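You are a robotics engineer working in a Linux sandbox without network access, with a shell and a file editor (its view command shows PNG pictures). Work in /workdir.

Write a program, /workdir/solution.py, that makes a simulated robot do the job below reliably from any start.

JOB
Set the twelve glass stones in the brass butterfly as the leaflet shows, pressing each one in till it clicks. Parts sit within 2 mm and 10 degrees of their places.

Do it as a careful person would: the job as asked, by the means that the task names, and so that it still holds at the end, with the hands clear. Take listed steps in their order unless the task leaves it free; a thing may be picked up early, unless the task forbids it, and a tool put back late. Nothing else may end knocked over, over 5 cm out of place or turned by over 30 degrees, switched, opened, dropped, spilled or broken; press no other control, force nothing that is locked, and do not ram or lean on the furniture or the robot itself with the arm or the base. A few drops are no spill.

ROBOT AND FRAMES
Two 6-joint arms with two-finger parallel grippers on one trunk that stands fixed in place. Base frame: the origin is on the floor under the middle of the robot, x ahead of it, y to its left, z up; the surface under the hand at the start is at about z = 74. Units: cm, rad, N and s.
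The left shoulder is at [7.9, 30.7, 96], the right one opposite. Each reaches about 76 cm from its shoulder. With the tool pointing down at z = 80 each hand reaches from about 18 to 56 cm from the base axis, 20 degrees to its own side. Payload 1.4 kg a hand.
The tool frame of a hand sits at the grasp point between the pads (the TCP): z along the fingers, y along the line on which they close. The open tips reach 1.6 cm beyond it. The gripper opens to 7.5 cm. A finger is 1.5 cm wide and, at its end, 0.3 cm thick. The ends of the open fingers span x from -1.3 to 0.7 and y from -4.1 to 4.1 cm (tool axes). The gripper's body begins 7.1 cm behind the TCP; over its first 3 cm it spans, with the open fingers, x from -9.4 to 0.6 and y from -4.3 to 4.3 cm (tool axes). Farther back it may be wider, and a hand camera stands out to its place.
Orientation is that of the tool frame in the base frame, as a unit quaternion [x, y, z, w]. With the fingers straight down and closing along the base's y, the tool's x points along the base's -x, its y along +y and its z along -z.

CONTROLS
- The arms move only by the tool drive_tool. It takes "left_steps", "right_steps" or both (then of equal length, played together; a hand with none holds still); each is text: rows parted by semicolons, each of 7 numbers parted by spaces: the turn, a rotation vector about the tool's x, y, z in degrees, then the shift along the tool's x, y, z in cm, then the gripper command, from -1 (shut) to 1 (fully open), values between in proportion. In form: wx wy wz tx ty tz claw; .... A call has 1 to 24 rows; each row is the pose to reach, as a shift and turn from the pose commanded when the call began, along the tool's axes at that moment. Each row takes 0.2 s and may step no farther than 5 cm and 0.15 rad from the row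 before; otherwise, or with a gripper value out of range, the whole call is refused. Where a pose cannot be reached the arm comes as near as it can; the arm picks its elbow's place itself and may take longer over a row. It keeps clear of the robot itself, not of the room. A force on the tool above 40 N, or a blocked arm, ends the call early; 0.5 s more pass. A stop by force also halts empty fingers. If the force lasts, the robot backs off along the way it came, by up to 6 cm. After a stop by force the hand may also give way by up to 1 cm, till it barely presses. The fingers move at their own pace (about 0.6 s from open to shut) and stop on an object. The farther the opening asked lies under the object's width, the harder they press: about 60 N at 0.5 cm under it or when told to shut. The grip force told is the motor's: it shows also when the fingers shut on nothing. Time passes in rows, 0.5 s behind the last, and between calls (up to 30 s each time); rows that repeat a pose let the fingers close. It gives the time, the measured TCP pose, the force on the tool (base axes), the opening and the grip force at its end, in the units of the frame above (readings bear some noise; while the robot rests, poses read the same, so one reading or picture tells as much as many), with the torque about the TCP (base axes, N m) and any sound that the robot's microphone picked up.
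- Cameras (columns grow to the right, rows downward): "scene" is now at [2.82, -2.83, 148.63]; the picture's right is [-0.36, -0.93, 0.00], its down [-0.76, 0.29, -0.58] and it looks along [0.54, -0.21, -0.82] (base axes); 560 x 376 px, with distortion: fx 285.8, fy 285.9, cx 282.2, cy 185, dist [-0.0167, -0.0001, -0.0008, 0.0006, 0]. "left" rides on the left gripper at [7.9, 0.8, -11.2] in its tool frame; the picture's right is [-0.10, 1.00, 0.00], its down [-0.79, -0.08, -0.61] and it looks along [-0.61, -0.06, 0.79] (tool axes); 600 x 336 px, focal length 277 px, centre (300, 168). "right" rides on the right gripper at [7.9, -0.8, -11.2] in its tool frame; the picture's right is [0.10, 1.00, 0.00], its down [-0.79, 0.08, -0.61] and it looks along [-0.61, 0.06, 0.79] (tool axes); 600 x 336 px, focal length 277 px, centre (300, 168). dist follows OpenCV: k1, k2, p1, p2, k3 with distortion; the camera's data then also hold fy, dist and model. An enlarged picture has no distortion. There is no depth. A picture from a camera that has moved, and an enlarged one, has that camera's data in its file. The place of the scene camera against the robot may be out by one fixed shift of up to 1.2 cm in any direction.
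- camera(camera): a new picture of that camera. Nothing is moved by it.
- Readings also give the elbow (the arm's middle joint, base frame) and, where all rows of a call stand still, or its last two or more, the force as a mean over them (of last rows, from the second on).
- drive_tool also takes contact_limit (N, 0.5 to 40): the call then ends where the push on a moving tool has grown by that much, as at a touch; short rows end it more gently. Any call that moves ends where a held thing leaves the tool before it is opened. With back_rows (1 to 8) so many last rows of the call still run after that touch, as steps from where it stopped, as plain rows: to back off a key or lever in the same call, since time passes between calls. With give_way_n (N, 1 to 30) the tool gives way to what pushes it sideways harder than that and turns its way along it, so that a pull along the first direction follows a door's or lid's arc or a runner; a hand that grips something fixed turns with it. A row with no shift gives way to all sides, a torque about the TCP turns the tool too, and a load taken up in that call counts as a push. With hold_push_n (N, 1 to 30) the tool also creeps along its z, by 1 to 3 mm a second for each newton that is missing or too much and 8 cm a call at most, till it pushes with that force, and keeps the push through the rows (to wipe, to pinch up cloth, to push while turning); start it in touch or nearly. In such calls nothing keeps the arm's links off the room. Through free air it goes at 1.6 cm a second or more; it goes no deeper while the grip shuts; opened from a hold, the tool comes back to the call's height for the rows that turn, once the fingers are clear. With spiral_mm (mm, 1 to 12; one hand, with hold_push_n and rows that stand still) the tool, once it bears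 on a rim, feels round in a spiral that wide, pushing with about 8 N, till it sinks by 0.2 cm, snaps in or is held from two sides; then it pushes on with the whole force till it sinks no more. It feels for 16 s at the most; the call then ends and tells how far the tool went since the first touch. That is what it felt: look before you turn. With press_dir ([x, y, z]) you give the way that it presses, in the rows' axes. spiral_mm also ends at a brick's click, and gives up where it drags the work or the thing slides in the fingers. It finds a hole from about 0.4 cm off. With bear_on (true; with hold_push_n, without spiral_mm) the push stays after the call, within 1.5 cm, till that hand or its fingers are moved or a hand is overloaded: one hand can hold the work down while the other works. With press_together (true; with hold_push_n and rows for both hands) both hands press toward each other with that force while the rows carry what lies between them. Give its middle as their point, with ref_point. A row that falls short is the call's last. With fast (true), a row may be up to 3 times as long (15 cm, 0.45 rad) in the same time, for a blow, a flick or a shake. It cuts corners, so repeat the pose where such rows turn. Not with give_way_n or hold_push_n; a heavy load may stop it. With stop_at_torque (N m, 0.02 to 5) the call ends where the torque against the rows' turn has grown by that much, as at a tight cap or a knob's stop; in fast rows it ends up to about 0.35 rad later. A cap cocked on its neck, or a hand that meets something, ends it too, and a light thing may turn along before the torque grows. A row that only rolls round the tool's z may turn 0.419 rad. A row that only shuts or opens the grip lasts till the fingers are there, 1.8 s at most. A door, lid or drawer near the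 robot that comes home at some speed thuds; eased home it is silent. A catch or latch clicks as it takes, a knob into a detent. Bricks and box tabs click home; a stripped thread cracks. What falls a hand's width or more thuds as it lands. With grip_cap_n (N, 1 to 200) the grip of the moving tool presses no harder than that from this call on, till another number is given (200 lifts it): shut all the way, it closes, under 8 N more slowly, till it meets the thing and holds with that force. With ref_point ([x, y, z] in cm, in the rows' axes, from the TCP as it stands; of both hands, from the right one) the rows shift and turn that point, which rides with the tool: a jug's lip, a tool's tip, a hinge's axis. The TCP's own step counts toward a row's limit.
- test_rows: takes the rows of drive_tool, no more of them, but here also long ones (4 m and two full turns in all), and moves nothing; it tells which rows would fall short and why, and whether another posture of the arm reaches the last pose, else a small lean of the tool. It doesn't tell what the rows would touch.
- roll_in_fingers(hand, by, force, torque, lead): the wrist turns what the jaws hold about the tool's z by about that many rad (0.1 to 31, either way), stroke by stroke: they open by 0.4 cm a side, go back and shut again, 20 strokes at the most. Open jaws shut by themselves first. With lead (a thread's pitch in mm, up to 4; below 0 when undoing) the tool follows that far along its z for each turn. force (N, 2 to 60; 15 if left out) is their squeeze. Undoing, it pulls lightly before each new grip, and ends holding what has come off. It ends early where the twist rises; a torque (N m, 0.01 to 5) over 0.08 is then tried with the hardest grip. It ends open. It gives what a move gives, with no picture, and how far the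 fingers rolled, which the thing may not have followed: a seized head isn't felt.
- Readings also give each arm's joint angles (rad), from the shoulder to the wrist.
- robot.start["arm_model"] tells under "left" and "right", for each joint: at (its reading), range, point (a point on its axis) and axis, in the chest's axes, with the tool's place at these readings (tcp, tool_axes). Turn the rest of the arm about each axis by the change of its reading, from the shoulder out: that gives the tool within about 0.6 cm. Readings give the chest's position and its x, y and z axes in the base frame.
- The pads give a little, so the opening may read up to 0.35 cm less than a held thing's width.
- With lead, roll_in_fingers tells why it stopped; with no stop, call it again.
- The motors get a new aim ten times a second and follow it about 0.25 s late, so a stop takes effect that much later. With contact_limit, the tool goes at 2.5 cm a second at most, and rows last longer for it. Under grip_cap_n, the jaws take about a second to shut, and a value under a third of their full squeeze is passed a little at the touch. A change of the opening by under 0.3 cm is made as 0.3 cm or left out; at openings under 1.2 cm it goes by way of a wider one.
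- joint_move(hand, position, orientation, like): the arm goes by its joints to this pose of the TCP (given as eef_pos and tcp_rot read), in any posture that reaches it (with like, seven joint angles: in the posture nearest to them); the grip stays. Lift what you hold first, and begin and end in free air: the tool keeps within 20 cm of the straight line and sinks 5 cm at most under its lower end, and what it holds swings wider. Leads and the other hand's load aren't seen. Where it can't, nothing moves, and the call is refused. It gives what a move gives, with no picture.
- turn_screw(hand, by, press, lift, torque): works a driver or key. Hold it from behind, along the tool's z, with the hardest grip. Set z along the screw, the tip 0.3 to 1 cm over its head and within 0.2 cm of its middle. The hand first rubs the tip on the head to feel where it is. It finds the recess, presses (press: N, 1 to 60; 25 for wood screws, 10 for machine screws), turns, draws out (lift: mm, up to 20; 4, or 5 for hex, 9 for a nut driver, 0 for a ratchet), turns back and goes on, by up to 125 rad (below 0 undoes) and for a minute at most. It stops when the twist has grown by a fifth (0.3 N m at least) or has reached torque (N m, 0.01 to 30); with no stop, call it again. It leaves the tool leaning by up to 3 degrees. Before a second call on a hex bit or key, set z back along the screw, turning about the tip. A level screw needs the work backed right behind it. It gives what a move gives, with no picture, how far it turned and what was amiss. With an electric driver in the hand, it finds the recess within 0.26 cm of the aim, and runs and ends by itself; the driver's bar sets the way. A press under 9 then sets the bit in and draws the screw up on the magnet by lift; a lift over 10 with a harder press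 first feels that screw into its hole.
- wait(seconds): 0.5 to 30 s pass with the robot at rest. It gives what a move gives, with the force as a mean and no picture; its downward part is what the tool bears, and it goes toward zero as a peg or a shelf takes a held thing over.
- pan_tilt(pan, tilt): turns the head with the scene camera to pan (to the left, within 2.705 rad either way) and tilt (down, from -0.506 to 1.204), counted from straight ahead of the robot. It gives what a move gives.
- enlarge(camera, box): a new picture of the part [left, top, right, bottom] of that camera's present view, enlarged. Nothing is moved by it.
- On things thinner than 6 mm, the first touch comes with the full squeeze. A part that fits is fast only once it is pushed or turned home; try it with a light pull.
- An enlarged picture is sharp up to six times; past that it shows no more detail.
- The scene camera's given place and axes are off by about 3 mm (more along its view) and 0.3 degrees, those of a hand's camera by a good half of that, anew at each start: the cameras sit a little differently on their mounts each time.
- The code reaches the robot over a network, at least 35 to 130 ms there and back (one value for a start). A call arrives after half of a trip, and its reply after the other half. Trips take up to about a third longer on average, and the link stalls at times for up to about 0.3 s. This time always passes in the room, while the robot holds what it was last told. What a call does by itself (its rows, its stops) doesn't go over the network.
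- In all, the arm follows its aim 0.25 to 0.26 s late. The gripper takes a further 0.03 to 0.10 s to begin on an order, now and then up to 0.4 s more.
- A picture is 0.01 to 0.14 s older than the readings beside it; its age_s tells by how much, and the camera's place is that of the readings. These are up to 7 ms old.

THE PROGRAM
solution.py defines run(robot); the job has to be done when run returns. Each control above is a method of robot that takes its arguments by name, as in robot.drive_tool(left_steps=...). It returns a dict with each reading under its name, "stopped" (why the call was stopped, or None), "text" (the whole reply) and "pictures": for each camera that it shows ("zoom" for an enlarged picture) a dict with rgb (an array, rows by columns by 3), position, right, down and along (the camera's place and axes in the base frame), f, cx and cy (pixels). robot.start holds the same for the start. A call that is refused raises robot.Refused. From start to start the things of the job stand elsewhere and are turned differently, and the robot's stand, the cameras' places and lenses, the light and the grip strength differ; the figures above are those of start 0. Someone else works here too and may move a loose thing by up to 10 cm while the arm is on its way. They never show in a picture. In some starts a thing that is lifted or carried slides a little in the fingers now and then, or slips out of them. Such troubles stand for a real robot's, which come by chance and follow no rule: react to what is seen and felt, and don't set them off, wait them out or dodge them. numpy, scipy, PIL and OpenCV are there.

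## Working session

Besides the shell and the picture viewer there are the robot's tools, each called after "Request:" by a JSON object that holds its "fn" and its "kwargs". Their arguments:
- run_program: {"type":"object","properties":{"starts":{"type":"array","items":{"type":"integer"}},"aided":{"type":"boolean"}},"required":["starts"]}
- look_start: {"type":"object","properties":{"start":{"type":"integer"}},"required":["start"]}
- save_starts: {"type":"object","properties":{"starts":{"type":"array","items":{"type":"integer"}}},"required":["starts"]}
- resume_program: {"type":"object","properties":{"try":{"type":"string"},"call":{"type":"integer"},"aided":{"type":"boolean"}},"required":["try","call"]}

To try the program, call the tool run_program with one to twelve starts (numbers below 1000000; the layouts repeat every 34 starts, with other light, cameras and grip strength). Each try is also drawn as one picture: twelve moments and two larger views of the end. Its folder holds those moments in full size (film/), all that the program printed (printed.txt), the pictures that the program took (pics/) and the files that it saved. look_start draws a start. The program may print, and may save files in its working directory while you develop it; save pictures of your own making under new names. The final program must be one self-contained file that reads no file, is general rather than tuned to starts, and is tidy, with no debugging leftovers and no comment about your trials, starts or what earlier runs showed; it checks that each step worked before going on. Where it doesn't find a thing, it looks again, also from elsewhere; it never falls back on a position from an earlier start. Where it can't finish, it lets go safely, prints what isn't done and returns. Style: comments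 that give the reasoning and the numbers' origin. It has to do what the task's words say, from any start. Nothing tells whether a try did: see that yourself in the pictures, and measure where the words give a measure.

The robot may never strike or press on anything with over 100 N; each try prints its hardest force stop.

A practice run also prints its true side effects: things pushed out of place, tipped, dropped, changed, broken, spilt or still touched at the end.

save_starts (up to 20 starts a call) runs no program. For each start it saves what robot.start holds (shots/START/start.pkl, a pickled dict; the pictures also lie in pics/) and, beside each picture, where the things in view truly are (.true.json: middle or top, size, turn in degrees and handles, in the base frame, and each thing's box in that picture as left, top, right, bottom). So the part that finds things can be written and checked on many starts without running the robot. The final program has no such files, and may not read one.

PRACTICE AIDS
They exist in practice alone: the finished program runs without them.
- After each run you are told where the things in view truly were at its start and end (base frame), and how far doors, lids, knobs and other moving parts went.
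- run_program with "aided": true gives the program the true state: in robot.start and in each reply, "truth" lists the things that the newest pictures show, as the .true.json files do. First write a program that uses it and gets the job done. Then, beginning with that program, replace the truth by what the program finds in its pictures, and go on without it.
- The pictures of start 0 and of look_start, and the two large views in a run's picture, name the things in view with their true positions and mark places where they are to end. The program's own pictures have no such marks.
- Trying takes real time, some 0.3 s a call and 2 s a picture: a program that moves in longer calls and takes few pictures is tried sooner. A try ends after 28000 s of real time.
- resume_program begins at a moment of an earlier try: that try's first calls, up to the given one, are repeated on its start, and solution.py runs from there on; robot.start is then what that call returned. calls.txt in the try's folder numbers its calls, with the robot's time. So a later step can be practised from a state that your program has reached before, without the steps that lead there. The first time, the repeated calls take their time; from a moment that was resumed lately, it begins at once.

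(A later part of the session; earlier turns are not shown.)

Request:
{"fn": "run_program", "kwargs": {"starts": [131,132,133,134,135,146,153,160,161,162,163,164]}}

```text
start 131: the program ran to its end; ended at 928 s after 650 calls; force stops 0; side effects: none; picture: runs/047_start131/film.png
truly, at the start (base frame, cm): brass butterfly middle [53.9, -13.0, 74.3], turned -100.0 degrees; oval purple stone middle [45.0, -3.8, 74.8], turned 85.0 degrees; long black stone middle [41.5, 3.5, 74.7], turned -104.0 degrees; large round blue stone middle [38.3, -5.0, 75.5], turned 68.0 degrees; large round blue stone middle [27.1, -25.0, 75.5], turned 156.0 degrees; square pink stone middle [54.8, -20.3, 75.3], turned -59.0 degrees; square pink stone middle [42.7, -11.9, 74.7], turned 170.0 degrees; medium round red stone middle [44.8, -22.7, 74.7], turned -111.0 degrees; medium round red stone middle [58.0, -6.1, 75.4], turned 29.0 degrees; six-sided green stone middle [30.0, -13.2, 75.5], turned 92.0 degrees; six-sided green stone middle [29.5, -43.6, 74.7], turned 123.0 degrees; small round white stone middle [34.8, -36.5, 75.5], turned 36.0 degrees; small round white stone middle [35.3, -13.1, 75.5], turned -171.0 degrees; beige bead board middle [32.4, -21.8, 74.4], turned -91.0 degrees; brass candle holder middle [38.7, 17.5, 75.6], turned -90.0 degrees; brass candle holder middle [38.7, 22.8, 75.6], turned -90.0 degrees
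truly, at the end (base frame, cm): brass butterfly middle [53.7, -13.5, 74.3], turned -101.0 degrees; oval purple stone middle [55.9, -13.9, 75.0], turned -101.0 degrees; long black stone middle [51.0, -12.9, 75.0], turned -102.0 degrees; large round blue stone middle [57.9, -9.0, 75.0], turned 56.0 degrees; large round blue stone middle [55.8, -19.2, 75.0], turned 101.0 degrees; square pink stone middle [61.6, -5.6, 75.1], turned -101.0 degrees; square pink stone middle [57.9, -23.8, 75.1], turned 170.0 degrees; medium round red stone middle [54.2, -23.1, 75.0], turned -124.0 degrees; medium round red stone middle [57.9, -4.8, 75.0], turned 33.0 degrees; six-sided green stone middle [51.0, -8.5, 75.0], turned 78.0 degrees; six-sided green stone middle [49.3, -17.1, 75.0], turned -42.0 degrees; small round white stone middle [45.8, -18.8, 75.0], turned 56.0 degrees; small round white stone middle [48.5, -5.5, 75.0], turned -169.0 degrees; pink mailer left front ear middle [31.5, -62.8, 74.1], turned to -0.0 degrees (shut 90.0, open 0.0); pink mailer left inner wall middle [39.7, -54.6, 74.1], turned to -0.0 degrees (shut 90.0, open 0.0); pink mailer left wall top middle [39.7, -58.0, 74.1], turned to -0.0 degrees (shut 90.0, open 0.0)
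truly, parts that move: pink mailer left inner wall turns from 90 (shut) to 0 (open) degrees: -0 at the start, -0 to -0 on the way, -0 at the end; pink mailer left wall top turns from 90 (shut) to 0 (open) degrees: -0 at the start, -0 to -0 on the way, -0 at the end; pink mailer left outer wall turns from 90 (shut) to 0 (open) degrees: -0 at the start, -0 to -0 on the way, -0 at the end; pink mailer left front ear turns from 90 (shut) to 0 (open) degrees: -0 at the start, -0 to -0 on the way, -0 at the end
All twelve stones are set.

start 132: the program ran to its end; ended at 935 s after 630 calls; force stops 0; side effects: none; picture: runs/047_start132/film.png
truly, at the start (base frame, cm): brass butterfly middle [59.5, -7.7, 74.3], turned 83.0 degrees; oval purple stone middle [49.6, -12.0, 74.8], turned 43.0 degrees; long black stone middle [36.2, -39.2, 74.7], turned -146.0 degrees; large round blue stone middle [39.0, -19.3, 75.5], turned -168.0 degrees; large round blue stone middle [49.8, 10.8, 74.7], turned -63.0 degrees; square pink stone middle [56.7, -3.0, 75.3], turned -117.0 degrees; square pink stone middle [34.2, -2.2, 75.5], turned -81.0 degrees; medium round red stone middle [45.1, -1.5, 74.9], turned 100.0 degrees; medium round red stone middle [66.0, -36.7, 74.7], turned -148.0 degrees; six-sided green stone middle [43.8, -32.2, 75.5], turned 124.0 degrees; six-sided green stone middle [54.3, -14.0, 75.3], turned -179.0 degrees; small round white stone middle [37.6, -32.9, 75.5], turned -86.0 degrees; small round white stone middle [57.2, -25.8, 74.7], turned 76.0 degrees; brass candle holder middle [43.7, 33.4, 75.6], turned -90.0 degrees; brass candle holder middle [43.7, 28.1, 75.6], turned -90.0 degrees; ladybird figure middle [49.7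, 33.4, 77.4], turned -90.0 degrees
truly, at the end (base frame, cm): brass butterfly middle [59.4, -8.5, 74.3], turned 83.0 degrees; oval purple stone middle [57.3, -8.2, 75.0], turned -97.0 degrees; long black stone middle [62.3, -8.8, 75.0], turned -97.0 degrees; large round blue stone middle [55.7, -13.3, 75.0], turned 151.0 degrees; large round blue stone middle [56.9, -2.9, 75.0], turned -142.0 degrees; square pink stone middle [52.2, -17.0, 75.1], turned -95.0 degrees; square pink stone middle [54.4, 1.5, 75.1], turned -97.0 degrees; medium round red stone middle [58.2, 1.0, 75.0], turned 105.0 degrees; medium round red stone middle [56.0, -17.4, 75.0], turned -163.0 degrees; six-sided green stone middle [63.6, -4.5, 75.0], turned 143.0 degrees; six-sided green stone middle [62.5, -13.3, 75.0], turned 143.0 degrees; small round white stone middle [65.3, -16.0, 75.0], turned -96.0 degrees; small round white stone middle [66.9, -2.5, 75.0], turned 86.0 degrees; pink mailer left front ear middle [36.5, -62.8, 74.1], turned to -0.0 degrees (shut 90.0, open 0.0); pink mailer front wall middle [36.4, -73.0, 74.1], turned to 0.0 degrees (shut 90.0, open 0.0); pink mailer left inner wall middle [44.7, -54.6, 74.1], turned to -0.0 degrees (shut 90.0, open 0.0)
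truly, parts that move: pink mailer left front ear turns from 90 (shut) to 0 (open) degrees: -0 at the start, -0 to -0 on the way, -0 at the end; pink mailer left inner wall turns from 90 (shut) to 0 (open) degrees: -0 at the start, -0 to -0 on the way, -0 at the end; pink mailer front wall turns from 90 (shut) to 0 (open) degrees: 0 at the start, 0 to 0 on the way, 0 at the end; pink mailer left wall top turns from 90 (shut) to 0 (open) degrees: -0 at the start, -0 to -0 on the way, -0 at the end; pink mailer left lid wing turns from 90 (shut) to 0 (open) degrees: 0 at the start, 0 to 0 on the way, 0 at the end
All twelve stones are set.

start 133: the program ran to its end; ended at 660 s after 443 calls; force stops 0; side effects: none; picture: runs/047_start133/film.png
truly, at the start (base frame, cm): brass butterfly middle [52.0, -8.4, 74.3], turned 102.0 degrees; oval purple stone middle [36.8, 3.8, 74.7], turned 176.0 degrees; long black stone middle [45.7, -13.9, 75.0], turned 76.0 degrees; large round blue stone middle [23.6, -30.3, 75.3], turned 150.0 degrees; large round blue stone middle [26.5, -19.8, 75.5], turned 4.0 degrees; square pink stone middle [23.9, -11.6, 75.5], turned -12.0 degrees; square pink stone middle [41.5, -36.3, 74.7], turned -47.0 degrees; medium round red stone middle [37.5, -14.5, 74.7], turned 110.0 degrees; medium round red stone middle [41.2, -2.7, 74.9], turned -43.0 degrees; six-sided green stone middle [41.1, -9.0, 74.7], turned 31.0 degrees; six-sided green stone middle [44.4, -29.5, 74.7], turned -134.0 degrees; small round white stone middle [36.8, -0.9, 74.7], turned -72.0 degrees; small round white stone middle [44.7, 9.0, 74.7], turned -31.0 degrees; beige bead board middle [28.6, -12.0, 74.4], turned -92.0 degrees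; brass candle holder middle [33.7, 17.5, 75.6], turned -90.0 degrees; daisy figure middle [39.7, 17.5, 77.1], turned -90.0 degrees
truly, at the end (base frame, cm): brass butterfly middle [51.7, -8.7, 74.3], turned 101.0 degrees; oval purple stone middle [49.6, -9.1, 75.0], turned 101.0 degrees; long black stone middle [54.5, -8.1, 75.0], turned 102.0 degrees; large round blue stone middle [47.6, -4.2, 75.0], turned -101.0 degrees; large round blue stone middle [49.7, -14.4, 75.0], turned -34.0 degrees; square pink stone middle [43.8, -0.8, 75.1], turned -79.0 degrees; square pink stone middle [47.5, -19.0, 75.1], turned 11.0 degrees; medium round red stone middle [47.6, 0.0, 75.0], turned 101.0 degrees; medium round red stone middle [51.3, -18.3, 75.0], turned -56.0 degrees; six-sided green stone middle [56.2, -12.3, 75.0], turned 41.0 degrees; six-sided green stone middle [54.4, -3.6, 75.0], turned -79.0 degrees; small round white stone middle [59.7, -14.0, 75.0], turned -78.0 degrees; small round white stone middle [57.0, -0.7, 75.0], turned -56.0 degrees; pink mailer left front ear middle [26.5, -62.8, 74.1], turned to -0.0 degrees (shut 90.0, open 0.0); pink mailer left inner wall middle [34.7, -54.6, 74.1], turned to -0.0 degrees (shut 90.0, open 0.0); pink mailer left wall top middle [34.7, -58.0, 74.1], turned to -0.0 degrees (shut 90.0, open 0.0)
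truly, parts that move: pink mailer left front ear turns from 90 (shut) to 0 (open) degrees: -0 at the start, -0 to -0 on the way, -0 at the end; pink mailer left inner wall turns from 90 (shut) to 0 (open) degrees: -0 at the start, -0 to -0 on the way, -0 at the end; pink mailer left wall top turns from 90 (shut) to 0 (open) degrees: -0 at the start, -0 to -0 on the way, -0 at the end; pink mailer left outer wall turns from 90 (shut) to 0 (open) degrees: -0 at the start, -0 to -0 on the way, -0 at the end
All twelve stones are set.

start 134: the program ran to its end; ended at 682 s after 479 calls; force stops 0; side effects: none; picture: runs/047_start134/film.png
truly, at the start (base frame, cm): brass butterfly middle [49.5, -15.2, 74.3], turned -95.0 degrees; oval purple stone middle [44.1, 1.6, 74.7], turned 145.0 degrees; long black stone middle [24.2, -23.5, 75.5], turned 137.0 degrees; large round blue stone middle [47.7, -24.4, 74.9], turned 32.0 degrees; large round blue stone middle [39.0, -20.5, 74.9], turned -24.0 degrees; square pink stone middle [21.5, -12.2, 74.7], turned 77.0 degrees; square pink stone middle [28.3, -9.3, 75.5], turned 142.0 degrees; medium round red stone middle [38.0, 7.7, 74.7], turned -110.0 degrees; medium round red stone middle [52.8, -12.6, 75.3], turned 178.0 degrees; six-sided green stone middle [50.7, -6.4, 75.2], turned 18.0 degrees; six-sided green stone middle [22.0, 6.4, 74.7], turned -1.0 degrees; small round white stone middle [49.0, -19.0, 75.0], turned -39.0 degrees; small round white stone middle [50.1, -1.2, 74.7], turned -65.0 degrees; brass candle holder middle [33.7, 33.4, 75.6], turned -90.0 degrees; ladybird figure middle [39.7, 33.4, 77.4], turned -90.0 degrees; brass candle holder middle [33.7, 28.1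, 75.6], turned -90.0 degrees
truly, at the end (base frame, cm): brass butterfly middle [49.4, -15.4, 74.3], turned -95.0 degrees; oval purple stone middle [51.6, -15.6, 75.0], turned 85.0 degrees; long black stone middle [46.6, -15.1, 75.0], turned 84.0 degrees; large round blue stone middle [53.1, -10.5, 75.0], turned 62.0 degrees; large round blue stone middle [52.1, -20.9, 75.0], turned -28.0 degrees; square pink stone middle [54.7, -25.2, 75.1], turned -5.0 degrees; square pink stone middle [56.4, -6.7, 75.1], turned 85.0 degrees; medium round red stone middle [50.9, -24.9, 75.0], turned -141.0 degrees; medium round red stone middle [52.6, -6.4, 75.0], turned 129.0 degrees; six-sided green stone middle [46.2, -10.7, 75.0], turned 24.0 degrees; six-sided green stone middle [45.4, -19.4, 75.0], turned -35.0 degrees; small round white stone middle [43.3, -8.0, 75.0], turned -28.0 degrees; small round white stone middle [42.1, -21.5, 75.0], turned -96.0 degrees; pink mailer left front ear middle [26.5, -62.8, 74.1], turned to -0.0 degrees (shut 90.0, open 0.0); pink mailer left inner wall middle [34.7, -54.6, 74.1], turned to -0.0 degrees (shut 90.0, open 0.0); pink mailer left wall top middle [34.7, -58.0, 74.1], turned to -0.0 degrees (shut 90.0, open 0.0)
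truly, parts that move: pink mailer left front ear turns from 90 (shut) to 0 (open) degrees: -0 at the start, -0 to -0 on the way, -0 at the end; pink mailer left inner wall turns from 90 (shut) to 0 (open) degrees: -0 at the start, -0 to -0 on the way, -0 at the end; pink mailer left wall top turns from 90 (shut) to 0 (open) degrees: -0 at the start, -0 to -0 on the way, -0 at the end
All twelve stones are set.

start 135: the program ran to its end; ended at 815 s after 537 calls; force stops 0; side effects: none; picture: runs/047_start135/film.png
truly, at the start (base frame, cm): brass butterfly middle [48.4, -9.0, 74.3], turned 87.0 degrees; oval purple stone middle [37.2, -12.7, 74.7], turned 0.0 degrees; long black stone middle [39.0, 14.3, 74.7], turned -27.0 degrees; large round blue stone middle [53.8, 1.0, 74.9], turned 75.0 degrees; large round blue stone middle [42.3, -9.0, 75.1], turned 77.0 degrees; square pink stone middle [27.8, 7.8, 75.5], turned 112.0 degrees; square pink stone middle [50.5, -16.7, 75.0], turned -110.0 degrees; medium round red stone middle [55.9, -3.2, 75.4], turned -120.0 degrees; medium round red stone middle [22.5, 1.1, 74.7], turned 129.0 degrees; six-sided green stone middle [32.9, -7.6, 75.5], turned -109.0 degrees; six-sided green stone middle [21.8, -4.5, 74.7], turned 177.0 degrees; small round white stone middle [48.2, 11.5, 74.7], turned -102.0 degrees; small round white stone middle [41.4, -1.9, 75.1], turned 23.0 degrees; beige bead board middle [29.7, -3.0, 74.4], turned -90.0 degrees; bracelet box middle [39.7, -34.5, 74.9], turned -4.0 degrees; brass candle holder middle [33.7, 27.5, 75.6], turned -90.0 degrees
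truly, at the end (base frame, cm): brass butterfly middle [48.3, -9.3, 74.3], turned 86.0 degrees; oval purple stone middle [46.1, -9.2, 75.0], turned 86.0 degrees; long black stone middle [51.1, -9.5, 75.0], turned -94.0 degrees; large round blue stone middle [45.5, -3.9, 75.0], turned 64.0 degrees; large round blue stone middle [44.8, -14.3, 75.0], turned 64.0 degrees; square pink stone middle [42.8, 0.4, 75.1], turned 85.0 degrees; square pink stone middle [41.5, -18.2, 75.1], turned -95.0 degrees; medium round red stone middle [45.3, -18.4, 75.0], turned -94.0 degrees; medium round red stone middle [46.6, 0.1, 75.0], turned -95.0 degrees; six-sided green stone middle [51.6, -14.0, 75.0], turned -155.0 degrees; six-sided green stone middle [52.2, -5.2, 75.0], turned -34.0 degrees; small round white stone middle [55.5, -3.0, 75.0], turned -117.0 degrees; small round white stone middle [54.5, -16.6, 75.0], turned -3.0 degrees; pink mailer left front ear middle [26.5, -52.8, 74.1], turned to -0.0 degrees (shut 90.0, open 0.0); pink mailer front wall middle [26.4, -63.0, 74.1], turned to 0.0 degrees (shut 90.0, open 0.0); pink mailer left outer wall middle [34.7, -51.5, 74.1], turned to -0.0 degrees (shut 90.0, open 0.0)
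truly, parts that move: pink mailer left front ear turns from 90 (shut) to 0 (open) degrees: -0 at the start, -0 to -0 on the way, -0 at the end; pink mailer front wall turns from 90 (shut) to 0 (open) degrees: 0 at the start, 0 to 0 on the way, 0 at the end; pink mailer left outer wall turns from 90 (shut) to 0 (open) degrees: -0 at the start, -0 to -0 on the way, -0 at the end; pink mailer left inner wall turns from 90 (shut) to 0 (open) degrees: -0 at the start, -0 to -0 on the way, -0 at the end; pink mailer left wall top turns from 90 (shut) to 0 (open) degrees: -0 at the start, -0 to -0 on the way, -0 at the end
All twelve stones are set.

start 146: the program ran to its end; ended at 1083 s after 679 calls; force stops 0; side effects: none; picture: runs/047_start146/film.png
truly, at the start (base frame, cm): brass butterfly middle [60.4, 0.0, 74.3], turned -98.0 degrees; oval purple stone middle [36.5, 27.0, 74.7], turned -130.0 degrees; long black stone middle [60.9, 3.0, 75.0], turned -107.0 degrees; large round blue stone middle [32.1, -3.3, 74.7], turned 148.0 degrees; large round blue stone middle [39.8, -24.1, 74.7], turned -12.0 degrees; square pink stone middle [49.8, -10.9, 74.7], turned 63.0 degrees; square pink stone middle [44.1, 20.3, 75.5], turned -92.0 degrees; medium round red stone middle [60.7, 9.2, 75.1], turned -67.0 degrees; medium round red stone middle [33.8, -11.0, 75.0], turned 31.0 degrees; six-sided green stone middle [51.7, 5.5, 74.9], turned 151.0 degrees; six-sided green stone middle [51.6, -17.8, 74.7], turned 17.0 degrees; small round white stone middle [45.8, -13.3, 75.5], turned 39.0 degrees; small round white stone middle [60.4, -3.5, 75.0], turned -134.0 degrees; brass candle holder middle [43.7, 32.5, 75.6], turned -90.0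 degrees; beige bead board middle [39.8, 3.0, 74.4], turned -87.0 degrees; daisy figure middle [49.7, 32.5, 77.1], turned -90.0 degrees
truly, at the end (base frame, cm): brass butterfly middle [60.0, -0.1, 74.3], turned -96.0 degrees; oval purple stone middle [62.2, -0.3, 75.0], turned -96.0 degrees; long black stone middle [57.2, 0.2, 75.0], turned -96.0 degrees; large round blue stone middle [63.7, 4.8, 75.0], turned 151.0 degrees; large round blue stone middle [62.6, -5.6, 75.0], turned -29.0 degrees; square pink stone middle [65.2, -10.0, 75.1], turned -6.0 degrees; square pink stone middle [67.2, 8.5, 75.1], turned -97.0 degrees; medium round red stone middle [63.4, 8.9, 75.0], turned -74.0 degrees; medium round red stone middle [61.4, -9.6, 75.0], turned -119.0 degrees; six-sided green stone middle [56.9, 4.7, 75.0], turned 84.0 degrees; six-sided green stone middle [56.0, -4.1, 75.0], turned 24.0 degrees; small round white stone middle [52.6, -6.1, 75.0], turned 16.0 degrees; small round white stone middle [54.1, 7.4, 75.0], turned -74.0 degrees; pink mailer front wall middle [36.4, -58.0, 74.1], turned to 0.0 degrees (shut 90.0, open 0.0); pink mailer left front ear middle [36.5, -47.8, 74.1], turned to -0.0 degrees (shut 90.0, open 0.0); pink mailer right front ear middle [36.5, -68.3, 74.1], turned to -0.0 degrees (shut 90.0, open 0.0)
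truly, parts that move: pink mailer front wall turns from 90 (shut) to 0 (open) degrees: 0 at the start, 0 to 0 on the way, 0 at the end; pink mailer left front ear turns from 90 (shut) to 0 (open) degrees: -0 at the start, -0 to -0 on the way, -0 at the end; pink mailer right front ear turns from 90 (shut) to 0 (open) degrees: -0 at the start, -0 to -0 on the way, -0 at the end; pink mailer left inner wall turns from 90 (shut) to 0 (open) degrees: -0 at the start, -0 to -0 on the way, -0 at the end; pink mailer left wall top turns from 90 (shut) to 0 (open) degrees: -0 at the start, -0 to -0 on the way, -0 at the end
All twelve stones are set.

start 153: the program ran to its end; ended at 977 s after 665 calls; force stops 0; side effects: none; picture: runs/047_start153/film.png
truly, at the start (base frame, cm): brass butterfly middle [55.9, -7.1, 74.3], turned -95.0 degrees; oval purple stone middle [35.0, -34.6, 74.7], turned -155.0 degrees; long black stone middle [53.3, -14.7, 75.0], turned 139.0 degrees; large round blue stone middle [52.9, 12.8, 74.7], turned 160.0 degrees; large round blue stone middle [60.2, -27.3, 74.7], turned 10.0 degrees; square pink stone middle [46.9, -11.5, 75.0], turned -30.0 degrees; square pink stone middle [40.3, -6.7, 75.5], turned -16.0 degrees; medium round red stone middle [45.9, -7.8, 74.9], turned 37.0 degrees; medium round red stone middle [27.4, -3.3, 74.7], turned -168.0 degrees; six-sided green stone middle [42.4, -2.6, 74.7], turned -147.0 degrees; six-sided green stone middle [56.7, -5.2, 75.0], turned 161.0 degrees; small round white stone middle [27.2, -10.7, 74.7], turned -100.0 degrees; small round white stone middle [36.5, -4.3, 75.5], turned -77.0 degrees; brass candle holder middle [38.7, 22.5, 75.6], turned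 -90.0 degrees; daisy figure middle [44.7, 22.5, 77.1], turned -90.0 degrees; brass candle holder middle [38.7, 27.8, 75.6], turned -90.0 degrees
truly, at the end (base frame, cm): brass butterfly middle [55.2, -8.0, 74.3], turned -97.0 degrees; oval purple stone middle [57.3, -8.3, 75.0], turned -96.0 degrees; long black stone middle [52.4, -7.7, 75.0], turned 83.0 degrees; large round blue stone middle [57.7, -13.6, 75.0], turned 83.0 degrees; large round blue stone middle [58.9, -3.2, 75.0], turned 16.0 degrees; square pink stone middle [60.2, -18.0, 75.1], turned -96.0 degrees; square pink stone middle [62.4, 0.5, 75.1], turned -97.0 degrees; medium round red stone middle [56.5, -17.6, 75.0], turned 61.0 degrees; medium round red stone middle [58.6, 0.9, 75.0], turned -74.0 degrees; six-sided green stone middle [51.1, -12.0, 75.0], turned -157.0 degrees; six-sided green stone middle [52.1, -3.2, 75.0], turned -156.0 degrees; small round white stone middle [47.7, -14.0, 75.0], turned 129.0 degrees; small round white stone middle [49.3, -0.5, 75.0], turned -120.0 degrees; pink mailer left front ear middle [31.5, -57.8, 74.1], turned to -0.0 degrees (shut 90.0, open 0.0); pink mailer front wall middle [31.4, -68.0, 74.1], turned to 0.0 degrees (shut 90.0, open 0.0); pink mailer left wall top middle [39.7, -53.0, 74.1], turned to -0.0 degrees (shut 90.0, open 0.0)
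truly, parts that move: pink mailer left front ear turns from 90 (shut) to 0 (open) degrees: -0 at the start, -0 to -0 on the way, -0 at the end; pink mailer left wall top turns from 90 (shut) to 0 (open) degrees: -0 at the start, -0 to -0 on the way, -0 at the end; pink mailer left inner wall turns from 90 (shut) to 0 (open) degrees: -0 at the start, -0 to -0 on the way, -0 at the end; pink mailer front wall turns from 90 (shut) to 0 (open) degrees: 0 at the start, 0 to 0 on the way, 0 at the end; pink mailer left outer wall turns from 90 (shut) to 0 (open) degrees: -0 at the start, -0 to -0 on the way, -0 at the end
All twelve stones are set.

start 160: the program ran to its end; ended at 940 s after 584 calls; force stops 0; side effects: none; picture: runs/047_start160/film.png
truly, at the start (base frame, cm): brass butterfly middle [49.8, 0.5, 74.3], turned -89.0 degrees; oval purple stone middle [45.1, -7.9, 75.0], turned -21.0 degrees; long black stone middle [30.6, 8.8, 75.5], turned -54.0 degrees; large round blue stone middle [48.6, 8.3, 75.0], turned -133.0 degrees; large round blue stone middle [24.5, -20.9, 75.2], turned -142.0 degrees; square pink stone middle [41.8, 9.1, 75.0], turned 114.0 degrees; square pink stone middle [46.2, -3.9, 75.3], turned -73.0 degrees; medium round red stone middle [22.5, -7.2, 74.7], turned -174.0 degrees; medium round red stone middle [51.8, -22.4, 74.7], turned -150.0 degrees; six-sided green stone middle [34.0, 17.4, 74.7], turned -76.0 degrees; six-sided green stone middle [42.4, -25.3, 74.7], turned -160.0 degrees; small round white stone middle [50.8, 21.3, 74.7], turned -64.0 degrees; small round white stone middle [47.7, 1.3, 75.4], turned -98.0 degrees; beige bead board middle [31.8, -4.7, 74.4], turned -92.0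 degrees; daisy figure middle [39.7, 27.5, 77.1], turned -90.0 degrees; brass candle holder middle [33.7, 27.5, 75.6], turned -90.0 degrees
truly, at the end (base frame, cm): brass butterfly middle [49.4, 0.4, 74.3], turned -87.0 degrees; oval purple stone middle [51.5, 0.5, 75.0], turned -87.0 degrees; long black stone middle [46.5, 0.3, 75.0], turned -87.0 degrees; large round blue stone middle [52.3, 5.8, 75.0], turned -132.0 degrees; large round blue stone middle [52.8, -4.6, 75.0], turned -154.0 degrees; square pink stone middle [55.1, 10.0, 75.1], turned -178.0 degrees; square pink stone middle [56.0, -8.6, 75.1], turned -176.0 degrees; medium round red stone middle [52.2, -8.8, 75.0], turned -177.0 degrees; medium round red stone middle [51.3, 9.8, 75.0], turned -110.0 degrees; six-sided green stone middle [45.5, 4.6, 75.0], turned -88.0 degrees; six-sided green stone middle [46.0, -4.2, 75.0], turned -147.0 degrees; small round white stone middle [43.0, -6.7, 75.0], turned -132.0 degrees; small round white stone middle [42.3, 6.9, 75.0], turned -66.0 degrees; pink mailer left front ear middle [26.5, -52.8, 74.1], turned to -0.0 degrees (shut 90.0, open 0.0); pink mailer front wall middle [26.4, -63.0, 74.1], turned to 0.0 degrees (shut 90.0, open 0.0); brass candle holder middle [33.7, 43.4, 75.6], turned -90.0 degrees
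truly, parts that move: pink mailer front wall turns from 90 (shut) to 0 (open) degrees: 0 at the start, 0 to 0 on the way, 0 at the end; pink mailer left outer wall turns from 90 (shut) to 0 (open) degrees: -0 at the start, -0 to -0 on the way, -0 at the end; pink mailer left front ear turns from 90 (shut) to 0 (open) degrees: -0 at the start, -0 to -0 on the way, -0 at the end; pink mailer left inner wall turns from 90 (shut) to 0 (open) degrees: -0 at the start, -0 to -0 on the way, -0 at the end; pink mailer left wall top turns from 90 (shut) to 0 (open) degrees: -0 at the start, -0 to -0 on the way, -0 at the end; pink mailer left back ear turns from 90 (shut) to 0 (open) degrees: 0 at the start, 0 to 0 on the way, 0 at the end
Looking afresh: the blue stone is not where it was seen.
All twelve stones are set.

start 161: the program ran to its end; ended at 1084 s after 663 calls; force stops 0; side effects: none; picture: runs/047_start161/film.png
truly, at the start (base frame, cm): brass butterfly middle [58.3, -13.8, 74.3], turned 91.0 degrees; oval purple stone middle [44.2, -17.2, 75.5], turned 116.0 degrees; long black stone middle [46.6, 8.9, 74.7], turned 167.0 degrees; large round blue stone middle [32.7, 7.0, 75.1], turned -15.0 degrees; large round blue stone middle [32.7, -13.1, 75.3], turned -102.0 degrees; square pink stone middle [60.4, -12.5, 75.3], turned 25.0 degrees; square pink stone middle [49.0, -18.6, 74.7], turned 26.0 degrees; medium round red stone middle [52.3, 7.1, 74.7], turned 101.0 degrees; medium round red stone middle [55.1, 2.3, 74.7], turned 39.0 degrees; six-sided green stone middle [45.5, 17.0, 74.7], turned 68.0 degrees; six-sided green stone middle [35.0, -27.3, 74.7], turned -161.0 degrees; small round white stone middle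 [65.5, 1.9, 74.7], turned -77.0 degrees; small round white stone middle [53.9, 11.0, 74.7], turned 117.0 degrees; beige bead board middle [39.4, -5.0, 74.4], turned -91.0 degrees; bracelet box middle [49.7, -34.5, 74.9], turned -4.0 degrees; brass candle holder middle [43.7, 27.5, 75.6], turned -90.0 degrees
truly, at the end (base frame, cm): brass butterfly middle [56.7, -15.9, 74.3], turned 93.0 degrees; oval purple stone middle [54.6, -16.0, 75.0], turned 93.0 degrees; long black stone middle [59.6, -15.7, 75.0], turned 93.0 degrees; large round blue stone middle [53.3, -10.8, 75.0], turned -155.0 degrees; large round blue stone middle [53.8, -21.2, 75.0], turned 3.0 degrees; square pink stone middle [50.1, -6.9, 75.1], turned -88.0 degrees; square pink stone middle [51.0, -25.5, 75.1], turned 2.0 degrees; medium round red stone middle [53.9, -6.7, 75.0], turned 92.0 degrees; medium round red stone middle [54.8, -25.3, 75.0], turned 3.0 degrees; six-sided green stone middle [60.2, -11.3, 75.0], turned 32.0 degrees; six-sided green stone middle [60.6, -20.1, 75.0], turned -147.0 degrees; small round white stone middle [63.8, -22.4, 75.0], turned -131.0 degrees; small round white stone middle [63.1, -8.8, 75.0], turned 70.0 degrees; pink mailer left front ear middle [36.5, -52.8, 74.1], turned to -0.0 degrees (shut 90.0, open 0.0); pink mailer front wall middle [36.4, -63.0, 74.1], turned to 0.0 degrees (shut 90.0, open 0.0); pink mailer right front ear middle [36.5, -73.3, 74.1], turned to -0.0 degrees (shut 90.0, open 0.0)
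truly, parts that move: pink mailer left front ear turns from 90 (shut) to 0 (open) degrees: -0 at the start, -0 to -0 on the way, -0 at the end; pink mailer left outer wall turns from 90 (shut) to 0 (open) degrees: -0 at the start, -0 to -0 on the way, -0 at the end; pink mailer front wall turns from 90 (shut) to 0 (open) degrees: 0 at the start, 0 to 0 on the way, 0 at the end; pink mailer right front ear turns from 90 (shut) to 0 (open) degrees: -0 at the start, -0 to -0 on the way, -0 at the end; pink mailer left inner wall turns from 90 (shut) to 0 (open) degrees: -0 at the start, -0 to -0 on the way, -0 at the end; pink mailer left wall top turns from 90 (shut) to 0 (open) degrees: -0 at the start, -0 to -0 on the way, -0 at the end; pink mailer left lid wing turns from 90 (shut) to 0 (open) degrees: 0 at the start, 0 to 0 on the way, 0 at the end
Looking afresh: stopped in row 4 (left hand): the arm was blocked; the commanded pose is now the measured one.
All twelve stones are set.

start 162: the program ran to its end; ended at 1126 s after 709 calls; force stops 0; side effects: none; picture: runs/047_start162/film.png
truly, at the start (base frame, cm): brass butterfly middle [64.0, 2.2, 74.3], turned 91.0 degrees; oval purple stone middle [33.8, 4.2, 75.5], turned -113.0 degrees; long black stone middle [32.9, 27.6, 74.7], turned -14.0 degrees; large round blue stone middle [50.6, 24.7, 74.7], turned 45.0 degrees; large round blue stone middle [56.3, -16.5, 74.7], turned 131.0 degrees; square pink stone middle [49.7, 12.1, 74.7], turned 51.0 degrees; square pink stone middle [52.2, -9.7, 74.7], turned -167.0 degrees; medium round red stone middle [50.8, 3.6, 74.7], turned -111.0 degrees; medium round red stone middle [45.6, -6.0, 75.1], turned -122.0 degrees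; six-sided green stone middle [42.2, -25.5, 74.7], turned 81.0 degrees; six-sided green stone middle [49.9, -20.0, 74.7], turned 21.0 degrees; small round white stone middle [68.2, 18.2, 74.7], turned 32.0 degrees; beige bead board middle [39.0, 2.4, 74.4], turned -93.0 degrees; brass candle holder middle [43.7, 32.5, 75.6], turned -90.0 degrees; bracelet box middle [49.7, -29.5, 74.9], turned -4.0 degrees; daisy figure middle [49.7, 32.5, 77.1], turned -90.0 degrees
truly, at the end (base frame, cm): brass butterfly middle [62.6, 2.2, 74.3], turned 94.0 degrees; oval purple stone middle [60.5, 2.0, 75.0], turned -86.0 degrees; long black stone middle [65.5, 2.4, 75.0], turned -87.0 degrees; large round blue stone middle [59.1, 7.1, 75.0], turned 27.0 degrees; large round blue stone middle [59.9, -3.2, 75.0], turned 161.0 degrees; square pink stone middle [55.8, 11.0, 75.1], turned 94.0 degrees; square pink stone middle [57.2, -7.6, 75.1], turned -176.0 degrees; medium round red stone middle [59.6, 11.3, 75.0], turned -109.0 degrees; medium round red stone middle [61.0, -7.3, 75.0], turned -109.0 degrees; six-sided green stone middle [65.9, 6.8, 75.0], turned 94.0 degrees; six-sided green stone middle [66.6, -1.9, 75.0], turned 34.0 degrees; small round white stone middle [68.8, 9.5, 75.0], turned 4.0 degrees; small round white stone middle [69.9, -4.1, 75.0], turned 49.0 degrees; pink mailer front wall middle [36.4, -58.0, 74.1], turned to 0.0 degrees (shut 90.0, open 0.0); pink mailer left front ear middle [36.5, -47.8, 74.1], turned to -0.0 degrees (shut 90.0, open 0.0); pink mailer right front ear middle [36.5, -68.3, 74.1], turned to -0.0 degrees (shut 90.0, open 0.0)
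truly, parts that move: pink mailer front wall turns from 90 (shut) to 0 (open) degrees: 0 at the start, 0 to 0 on the way, 0 at the end; pink mailer left front ear turns from 90 (shut) to 0 (open) degrees: -0 at the start, -0 to -0 on the way, -0 at the end; pink mailer right front ear turns from 90 (shut) to 0 (open) degrees: -0 at the start, -0 to -0 on the way, -0 at the end; pink mailer left inner wall turns from 90 (shut) to 0 (open) degrees: -0 at the start, -0 to -0 on the way, -0 at the end; pink mailer left wall top turns from 90 (shut) to 0 (open) degrees: -0 at the start, -0 to -0 on the way, -0 at the end; pink mailer left back ear turns from 90 (shut) to 0 (open) degrees: 0 at the start, 0 to 0 on the way, 0 at the end; pink mailer left outer wall turns from 90 (shut) to 0 (open) degrees: -0 at the start, -0 to -0 on the way, -0 at the end
Looking afresh: the pink stone is not where it was seen.
All twelve stones are set.

start 163: the program ran to its end; ended at 1370 s after 868 calls; force stops 0; side effects: none; picture: runs/047_start163/film.png
truly, at the start (base frame, cm): brass butterfly middle [58.1, 4.8, 74.3], turned -84.0 degrees; oval purple stone middle [36.3, 4.3, 75.5], turned 155.0 degrees; long black stone middle [47.9, -1.5, 74.7], turned 164.0 degrees; large round blue stone middle [31.9, -8.7, 74.7], turned -131.0 degrees; large round blue stone middle [46.1, 25.3, 74.7], turned -22.0 degrees; square pink stone middle [53.8, -12.4, 74.7], turned -159.0 degrees; square pink stone middle [36.0, 24.8, 74.7], turned 107.0 degrees; medium round red stone middle [59.5, 19.7, 74.7], turned 76.0 degrees; medium round red stone middle [31.0, 10.0, 74.7], turned -165.0 degrees; six-sided green stone middle [47.2, 2.0, 74.7],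 turned -32.0 degrees; six-sided green stone middle [60.7, -16.2, 74.7], turned -98.0 degrees; small round white stone middle [63.7, -6.1, 75.0], turned -66.0 degrees; small round white stone middle [37.1, -11.5, 75.5], turned 7.0 degrees; brass candle holder middle [43.7, 32.5, 75.6], turned -90.0 degrees; daisy figure middle [49.7, 32.5, 77.1], turned -90.0 degrees; beige bead board middle [39.7, 2.0, 74.4], turned -90.0 degrees
truly, at the end (base frame, cm): brass butterfly middle [58.2, 4.3, 74.3], turned -86.0 degrees; oval purple stone middle [60.4, 4.4, 75.0], turned -86.0 degrees; long black stone middle [55.4, 4.1, 75.0], turned 95.0 degrees; large round blue stone middle [61.8, -0.7, 75.0], turned -131.0 degrees; large round blue stone middle [61.0, 9.7, 75.0], turned -41.0 degrees; square pink stone middle [63.7, 14.0, 75.1], turned -86.0 degrees; square pink stone middle [65.1, -4.5, 75.1], turned 5.0 degrees; medium round red stone middle [59.9, 13.7, 75.0], turned -131.0 degrees; medium round red stone middle [61.3, -4.8, 75.0], turned 140.0 degrees; six-sided green stone middle [54.3, 8.4, 75.0], turned -85.0 degrees; six-sided green stone middle [54.9, -0.4, 75.0], turned -86.0 degrees; small round white stone middle [51.0, 10.6, 75.0], turned 4.0 degrees; small round white stone middle [52.0, -3.0, 75.0], turned 27.0 degrees; pink mailer front wall middle [36.4, -58.0, 74.1], turned to 0.0 degrees (shut 90.0, open 0.0); pink mailer left front ear middle [36.5, -47.8, 74.1], turned to -0.0 degrees (shut 90.0, open 0.0); pink mailer right front ear middle [36.5, -68.3, 74.1], turned to -0.0 degrees (shut 90.0, open 0.0)
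truly, parts that move: pink mailer front wall turns from 90 (shut) to 0 (open) degrees: 0 at the start, 0 to 0 on the way, 0 at the end; pink mailer left front ear turns from 90 (shut) to 0 (open) degrees: -0 at the start, -0 to -0 on the way, -0 at the end; pink mailer right front ear turns from 90 (shut) to 0 (open) degrees: -0 at the start, -0 to -0 on the way, -0 at the end; pink mailer left inner wall turns from 90 (shut) to 0 (open) degrees: -0 at the start, -0 to -0 on the way, -0 at the end; pink mailer left wall top turns from 90 (shut) to 0 (open) degrees: -0 at the start, -0 to -0 on the way, -0 at the end; pink mailer left outer wall turns from 90 (shut) to 0 (open) degrees: -0 at the start, -0 to -0 on the way, -0 at the end
All twelve stones are set.

start 164: the program ran to its end; ended at 813 s after 544 calls; force stops 0; side effects: none; picture: runs/047_start164/film.png
truly, at the start (base frame, cm): brass butterfly middle [55.0, -17.9, 74.3], turned -78.0 degrees; oval purple stone middle [29.4, -36.0, 74.7], turned 34.0 degrees; long black stone middle [31.7, 17.8, 74.7], turned 15.0 degrees; large round blue stone middle [50.7, -18.1, 75.4], turned -81.0 degrees; large round blue stone middle [40.2, -5.5, 75.5], turned -95.0 degrees; square pink stone middle [59.4, 13.0, 74.7], turned 20.0 degrees; square pink stone middle [28.9, -18.8, 75.5], turned 125.0 degrees; medium round red stone middle [56.3, 3.6, 74.7], turned -126.0 degrees; medium round red stone middle [50.4, 0.7, 74.7], turned -106.0 degrees; six-sided green stone middle [27.0, 18.4, 74.7], turned 159.0 degrees; six-sided green stone middle [53.9, -12.7, 75.0], turned -18.0 degrees; small round white stone middle [41.3, -29.4, 74.7], turned -17.0 degrees; small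 round white stone middle [39.4, 15.4, 74.7], turned -41.0 degrees; beige bead board middle [34.7, -8.0, 74.4], turned -90.0 degrees; brass candle holder middle [38.7, 22.5, 75.6], turned -90.0 degrees; daisy figure middle [44.7, 22.5, 77.1], turned -90.0 degrees
truly, at the end (base frame, cm): brass butterfly middle [54.8, -18.0, 74.3], turned -78.0 degrees; oval purple stone middle [57.0, -17.5, 75.0], turned 102.0 degrees; long black stone middle [52.1, -18.5, 75.0], turned -78.0 degrees; large round blue stone middle [56.9, -12.2, 75.0], turned -78.0 degrees; large round blue stone middle [59.0, -22.4, 75.0], turned -123.0 degrees; square pink stone middle [59.0, -7.6, 75.1], turned -78.0 degrees; square pink stone middle [62.8, -25.8, 75.1], turned -168.0 degrees; medium round red stone middle [59.1, -26.6, 75.0], turned -146.0 degrees; medium round red stone middle [55.2, -8.4, 75.0], turned -123.0 degrees; six-sided green stone middle [52.2, -23.0, 75.0], turned 42.0 degrees; six-sided green stone middle [50.4, -14.4, 75.0], turned -18.0 degrees; small round white stone middle [46.9, -12.7, 75.0], turned 12.0 degrees; small round white stone middle [49.7, -26.0, 75.0], turned -123.0 degrees; pink mailer left front ear middle [31.5, -57.8, 74.1], turned to -0.0 degrees (shut 90.0, open 0.0); pink mailer front wall middle [31.4, -68.0, 74.1], turned to 0.0 degrees (shut 90.0, open 0.0); pink mailer left outer wall middle [39.7, -56.5, 74.1], turned to -0.0 degrees (shut 90.0, open 0.0)
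truly, parts that move: pink mailer left front ear turns from 90 (shut) to 0 (open) degrees: -0 at the start, -0 to -0 on the way, -0 at the end; pink mailer front wall turns from 90 (shut) to 0 (open) degrees: 0 at the start, 0 to 0 on the way, 0 at the end; pink mailer left wall top turns from 90 (shut) to 0 (open) degrees: -0 at the start, -0 to -0 on the way, -0 at the end; pink mailer left inner wall turns from 90 (shut) to 0 (open) degrees: -0 at the start, -0 to -0 on the way, -0 at the end; pink mailer left outer wall turns from 90 (shut) to 0 (open) degrees: -0 at the start, -0 to -0 on the way, -0 at the end
Looking afresh: the red stone is not where it was seen.
All twelve stones are set.
```

```bash
cd /workdir; ls runs/047_start161 runs/047_start161/film; grep -n -v 'drive_tool$\|enlarge$\|test_rows$' runs/047_start161/calls.txt | head; cat dev/calls.sh; cat dev/u4.py; ls runs/047_start161/pics | grep left | grep png | tr '\n' ' ' | cut -c1-1500; ls runs/047_start161/pics | head -8
```

```text
runs/047_start161:
calls.txt
film
film.png
pics
printed.txt
solution.py

runs/047_start161/film:
00_0s.png
01_39s.png
02_75s.png
03_120s.png
04_174s.png
05_250s.png
06_386s.png
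07_532s.png
08_696s.png
09_816s.png
10_956s.png
11_1084s.png
4:4 12.6 s pan_tilt
5:5 12.7 s camera
597:597 999.8 s joint_move
awk -v a=$2 -v b=$3 '$1>=a && $1<=b {printf "%s%s ", $1, substr($4,1,1)} END{print ""}' runs/$1/calls.txt
import sys; sys.path.insert(0,'dev')
from u1 import *
ims=[]
for a in sys.argv[1:]:
    d,n=a.split(':'); pm=pics(d); n=min(pm,key=lambda k:abs(k-int(n))); im=load(pm[n])['rgb']; im=cv2.resize(im,(450,int(450*im.shape[0]/im.shape[1])),interpolation=cv2.INTER_AREA); ims.append(text(im,'%s %d'%(d,n)))
sheet(ims,3,'v/a.png')
000_left.png 
000_left.json
000_left.png
000_right.json
000_right.png
000_scene.json
000_scene.png
007_scene.json
007_scene.png
```

View /workdir/runs/047_start161/film.png

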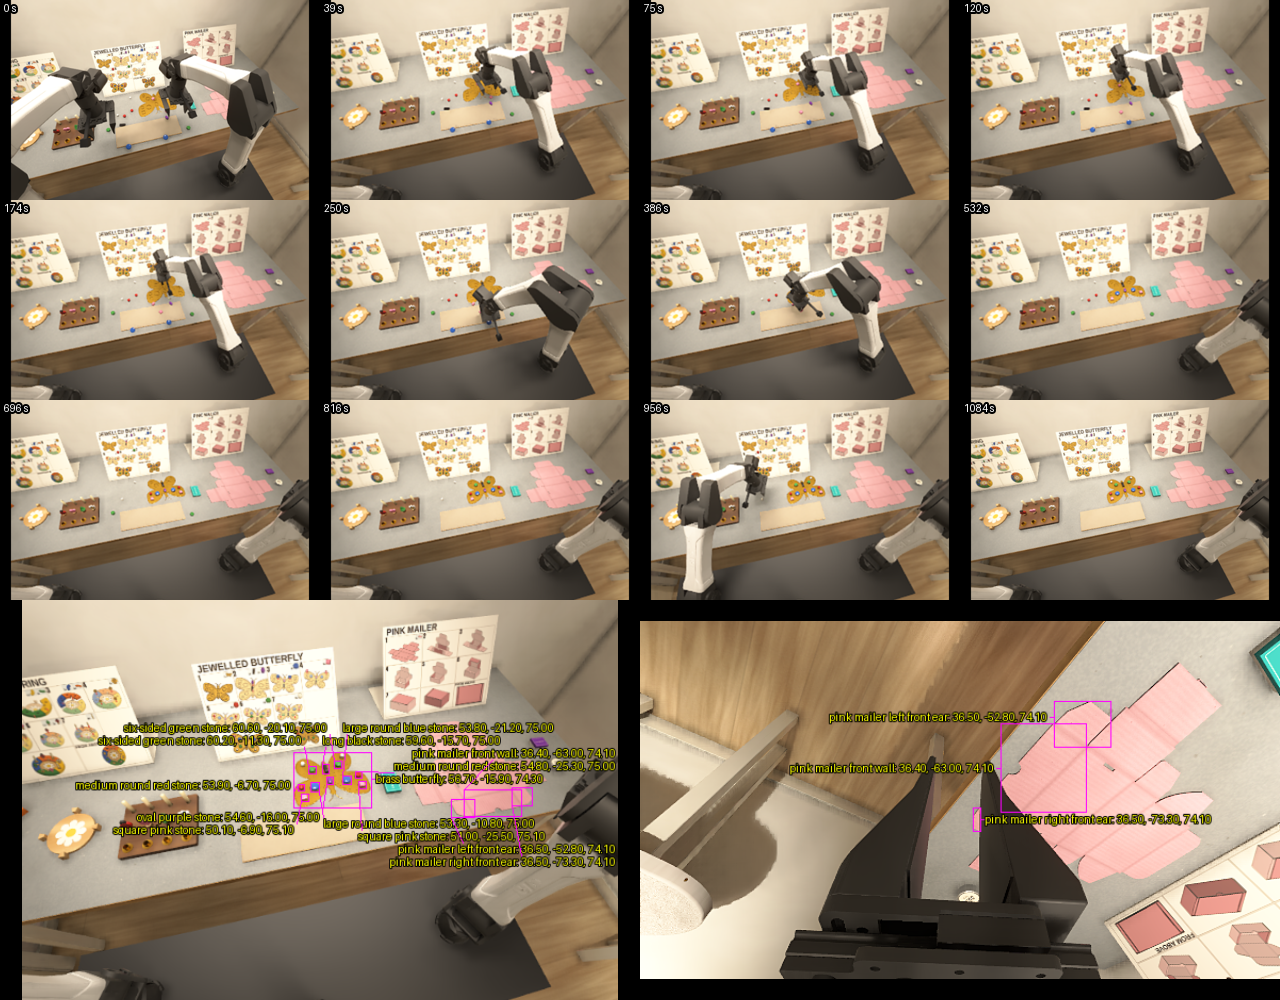

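```bash
cd /workdir; sed -n 572,663p runs/047_start161/calls.txt | awk '{printf "%s:%s%s ", $1,$2,substr($4,1,1)} END{print ""}'; cp solution.py dev/S.py; cp solution.py /tmp/solution_047.py; rm -rf /tmp/src_047; cp -r src /tmp/src_047; ls runs/047_start161/pics | grep png | tail -45 | tr '\n' ' '; sed -n 1,25p dev/u1.py
```

```text
572:962.7e 573:965.1d 574:966.5d 575:967.9d 576:969.2d 577:970.6d 578:970.7e 579:972.1d 580:976.1d 581:977.4d 582:977.5e 583:977.6e 584:980.0d 585:980.1e 586:980.3e 587:982.4d 588:983.9d 589:985.3d 590:986.7d 591:988.1d 592:993.4d 593:994.8d 594:996.5d 595:998.6d 596:998.9t 597:999.8j 598:1001.2d 599:1006.7d 600:1007.7d 601:1010.0d 602:1011.4d 603:1012.6d 604:1014.7d 605:1016.7d 606:1022.1d 607:1023.6d 608:1023.7e 609:1023.9e 610:1024.0e 611:1024.1e 612:1024.3e 613:1024.4e 614:1024.5e 615:1024.7e 616:1024.8e 617:1024.9e 618:1025.0e 619:1025.6e 620:1026.3t 621:1031.8d 622:1033.7d 623:1033.8e 624:1036.1t 625:1039.0d 626:1040.2d 627:1040.3e 628:1042.8d 629:1044.3d 630:1045.7d 631:1047.0d 632:1048.4d 633:1048.5e 634:1049.8d 635:1052.9d 636:1054.3d 637:1054.5e 638:1054.6e 639:1056.9d 640:1057.0e 641:1057.1e 642:1058.6d 643:1060.0d 644:1065.3d 645:1066.7d 646:1068.2d 647:1069.6d 648:1071.7d 649:1073.7d 650:1079.2d 651:1081.4d 652:1081.6e 653:1081.7e 654:1081.9e 655:1082.0e 656:1082.2e 657:1082.3e 658:1082.4e 659:1082.6e 660:1082.7e 661:1082.8e 662:1083.0e 663:1083.5e 
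586_zoom.png 590_zoom.png 596_zoom.png 599_zoom.png 600_zoom.png 602_zoom.png 603_zoom.png 620_zoom.png 626_zoom.png 632_zoom.png 636_zoom.png 637_zoom.png 639_zoom.png 640_zoom.png 663_zoom.png 664_zoom.png 665_zoom.png 666_zoom.png 667_zoom.png 668_zoom.png 669_zoom.png 670_zoom.png 671_zoom.png 672_zoom.png 673_zoom.png 674_zoom.png 678_zoom.png 682_zoom.png 688_zoom.png 692_zoom.png 693_zoom.png 695_zoom.png 696_zoom.png 708_zoom.png 709_zoom.png 710_zoom.png 711_zoom.png 712_zoom.png 713_zoom.png 714_zoom.png 715_zoom.png 716_zoom.png 717_zoom.png 718_zoom.png 719_zoom.png # chart of a survey in a run: u1.py run firstcall ...
import sys; sys.path.insert(0,'dev')
from util import *
import S; from S import *
class B(Bench):
    def __init__(s): s.butterfly=Butterfly(); s.level=74.; s.chart=None
def pics(d):
    calls=[int(l.split()[0]) for l in open('runs/%s/calls.txt'%d) if l.split()[3] in ('enlarge','camera')]
    files=sorted((f for f in glob.glob('runs/%s/pics/*.png'%d) if '/000_' not in f),key=lambda f:int(f.split('/')[-1].split('_')[0]))
    assert len(calls)==len(files),(len(calls),len(files))
    return dict(zip(calls,files))
def survey(d,n):
    pm=pics(d); f=lambda k:View(load(pm[k]))
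    b=B(); whole=f(n); b.look=lambda *a:f(n+1); fly=b.find_butterfly(whole)
    views=[whole]+[f(k) for k in range(n+2,n+11)]
    return b,fly,views
def show(C,views):
    rgb=from_above(views,C.level+.4).astype(np.uint8); m=rgb.copy()
    m[C.table>0]=(m[C.table>0]*.5+[0,100,0]); m[C.board>0]=m[C.board>0]*.5+[0,0,120]; m[C.heights>0]=m[C.heights>0]*.5+[120,0,0]; m[C.heights>3]=(255,0,0)
    return [np.ascontiguousarray(a[::-1,::-1]) for a in (rgb,m)]
if __name__=='__main__':
    ims=[]
    for a in sys.argv[1:]:
        d,n=a.split(':'); b,fly,views=survey(d,int(n)); C=Chart(views,fly.p[2]-PLATE,b.outline(fly))
        print(a,fly.p,C.grey,'board',C.board.sum()/36,[(round(float(s),2),k,p.round(1).tolist()) for s,k,p in C.blobs(views)[:16]])
```

```bash
cd /workdir; python3 dev/u4.py 047_start161:582 047_start161:583 047_start161:586 047_start161:609 047_start161:623 047_start161:653
cat > solution.py <<'E'
def run(robot):
    print([l for l in robot.start['text'].split('\n') if not l.startswith(('right_', 'chest', 'head'))])
    p = robot.enlarge(camera='left', box=[150, 60, 450, 228])
    print([(t['name'], t['centre'], t['tilt']) for t in p.get('truth', []) if 'white' in t['name'] or 'brass butterfly' in t['name']])
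    robot.enlarge(camera='scene', box=[180, 90, 380, 224])
E
```

```text
(no output)
```

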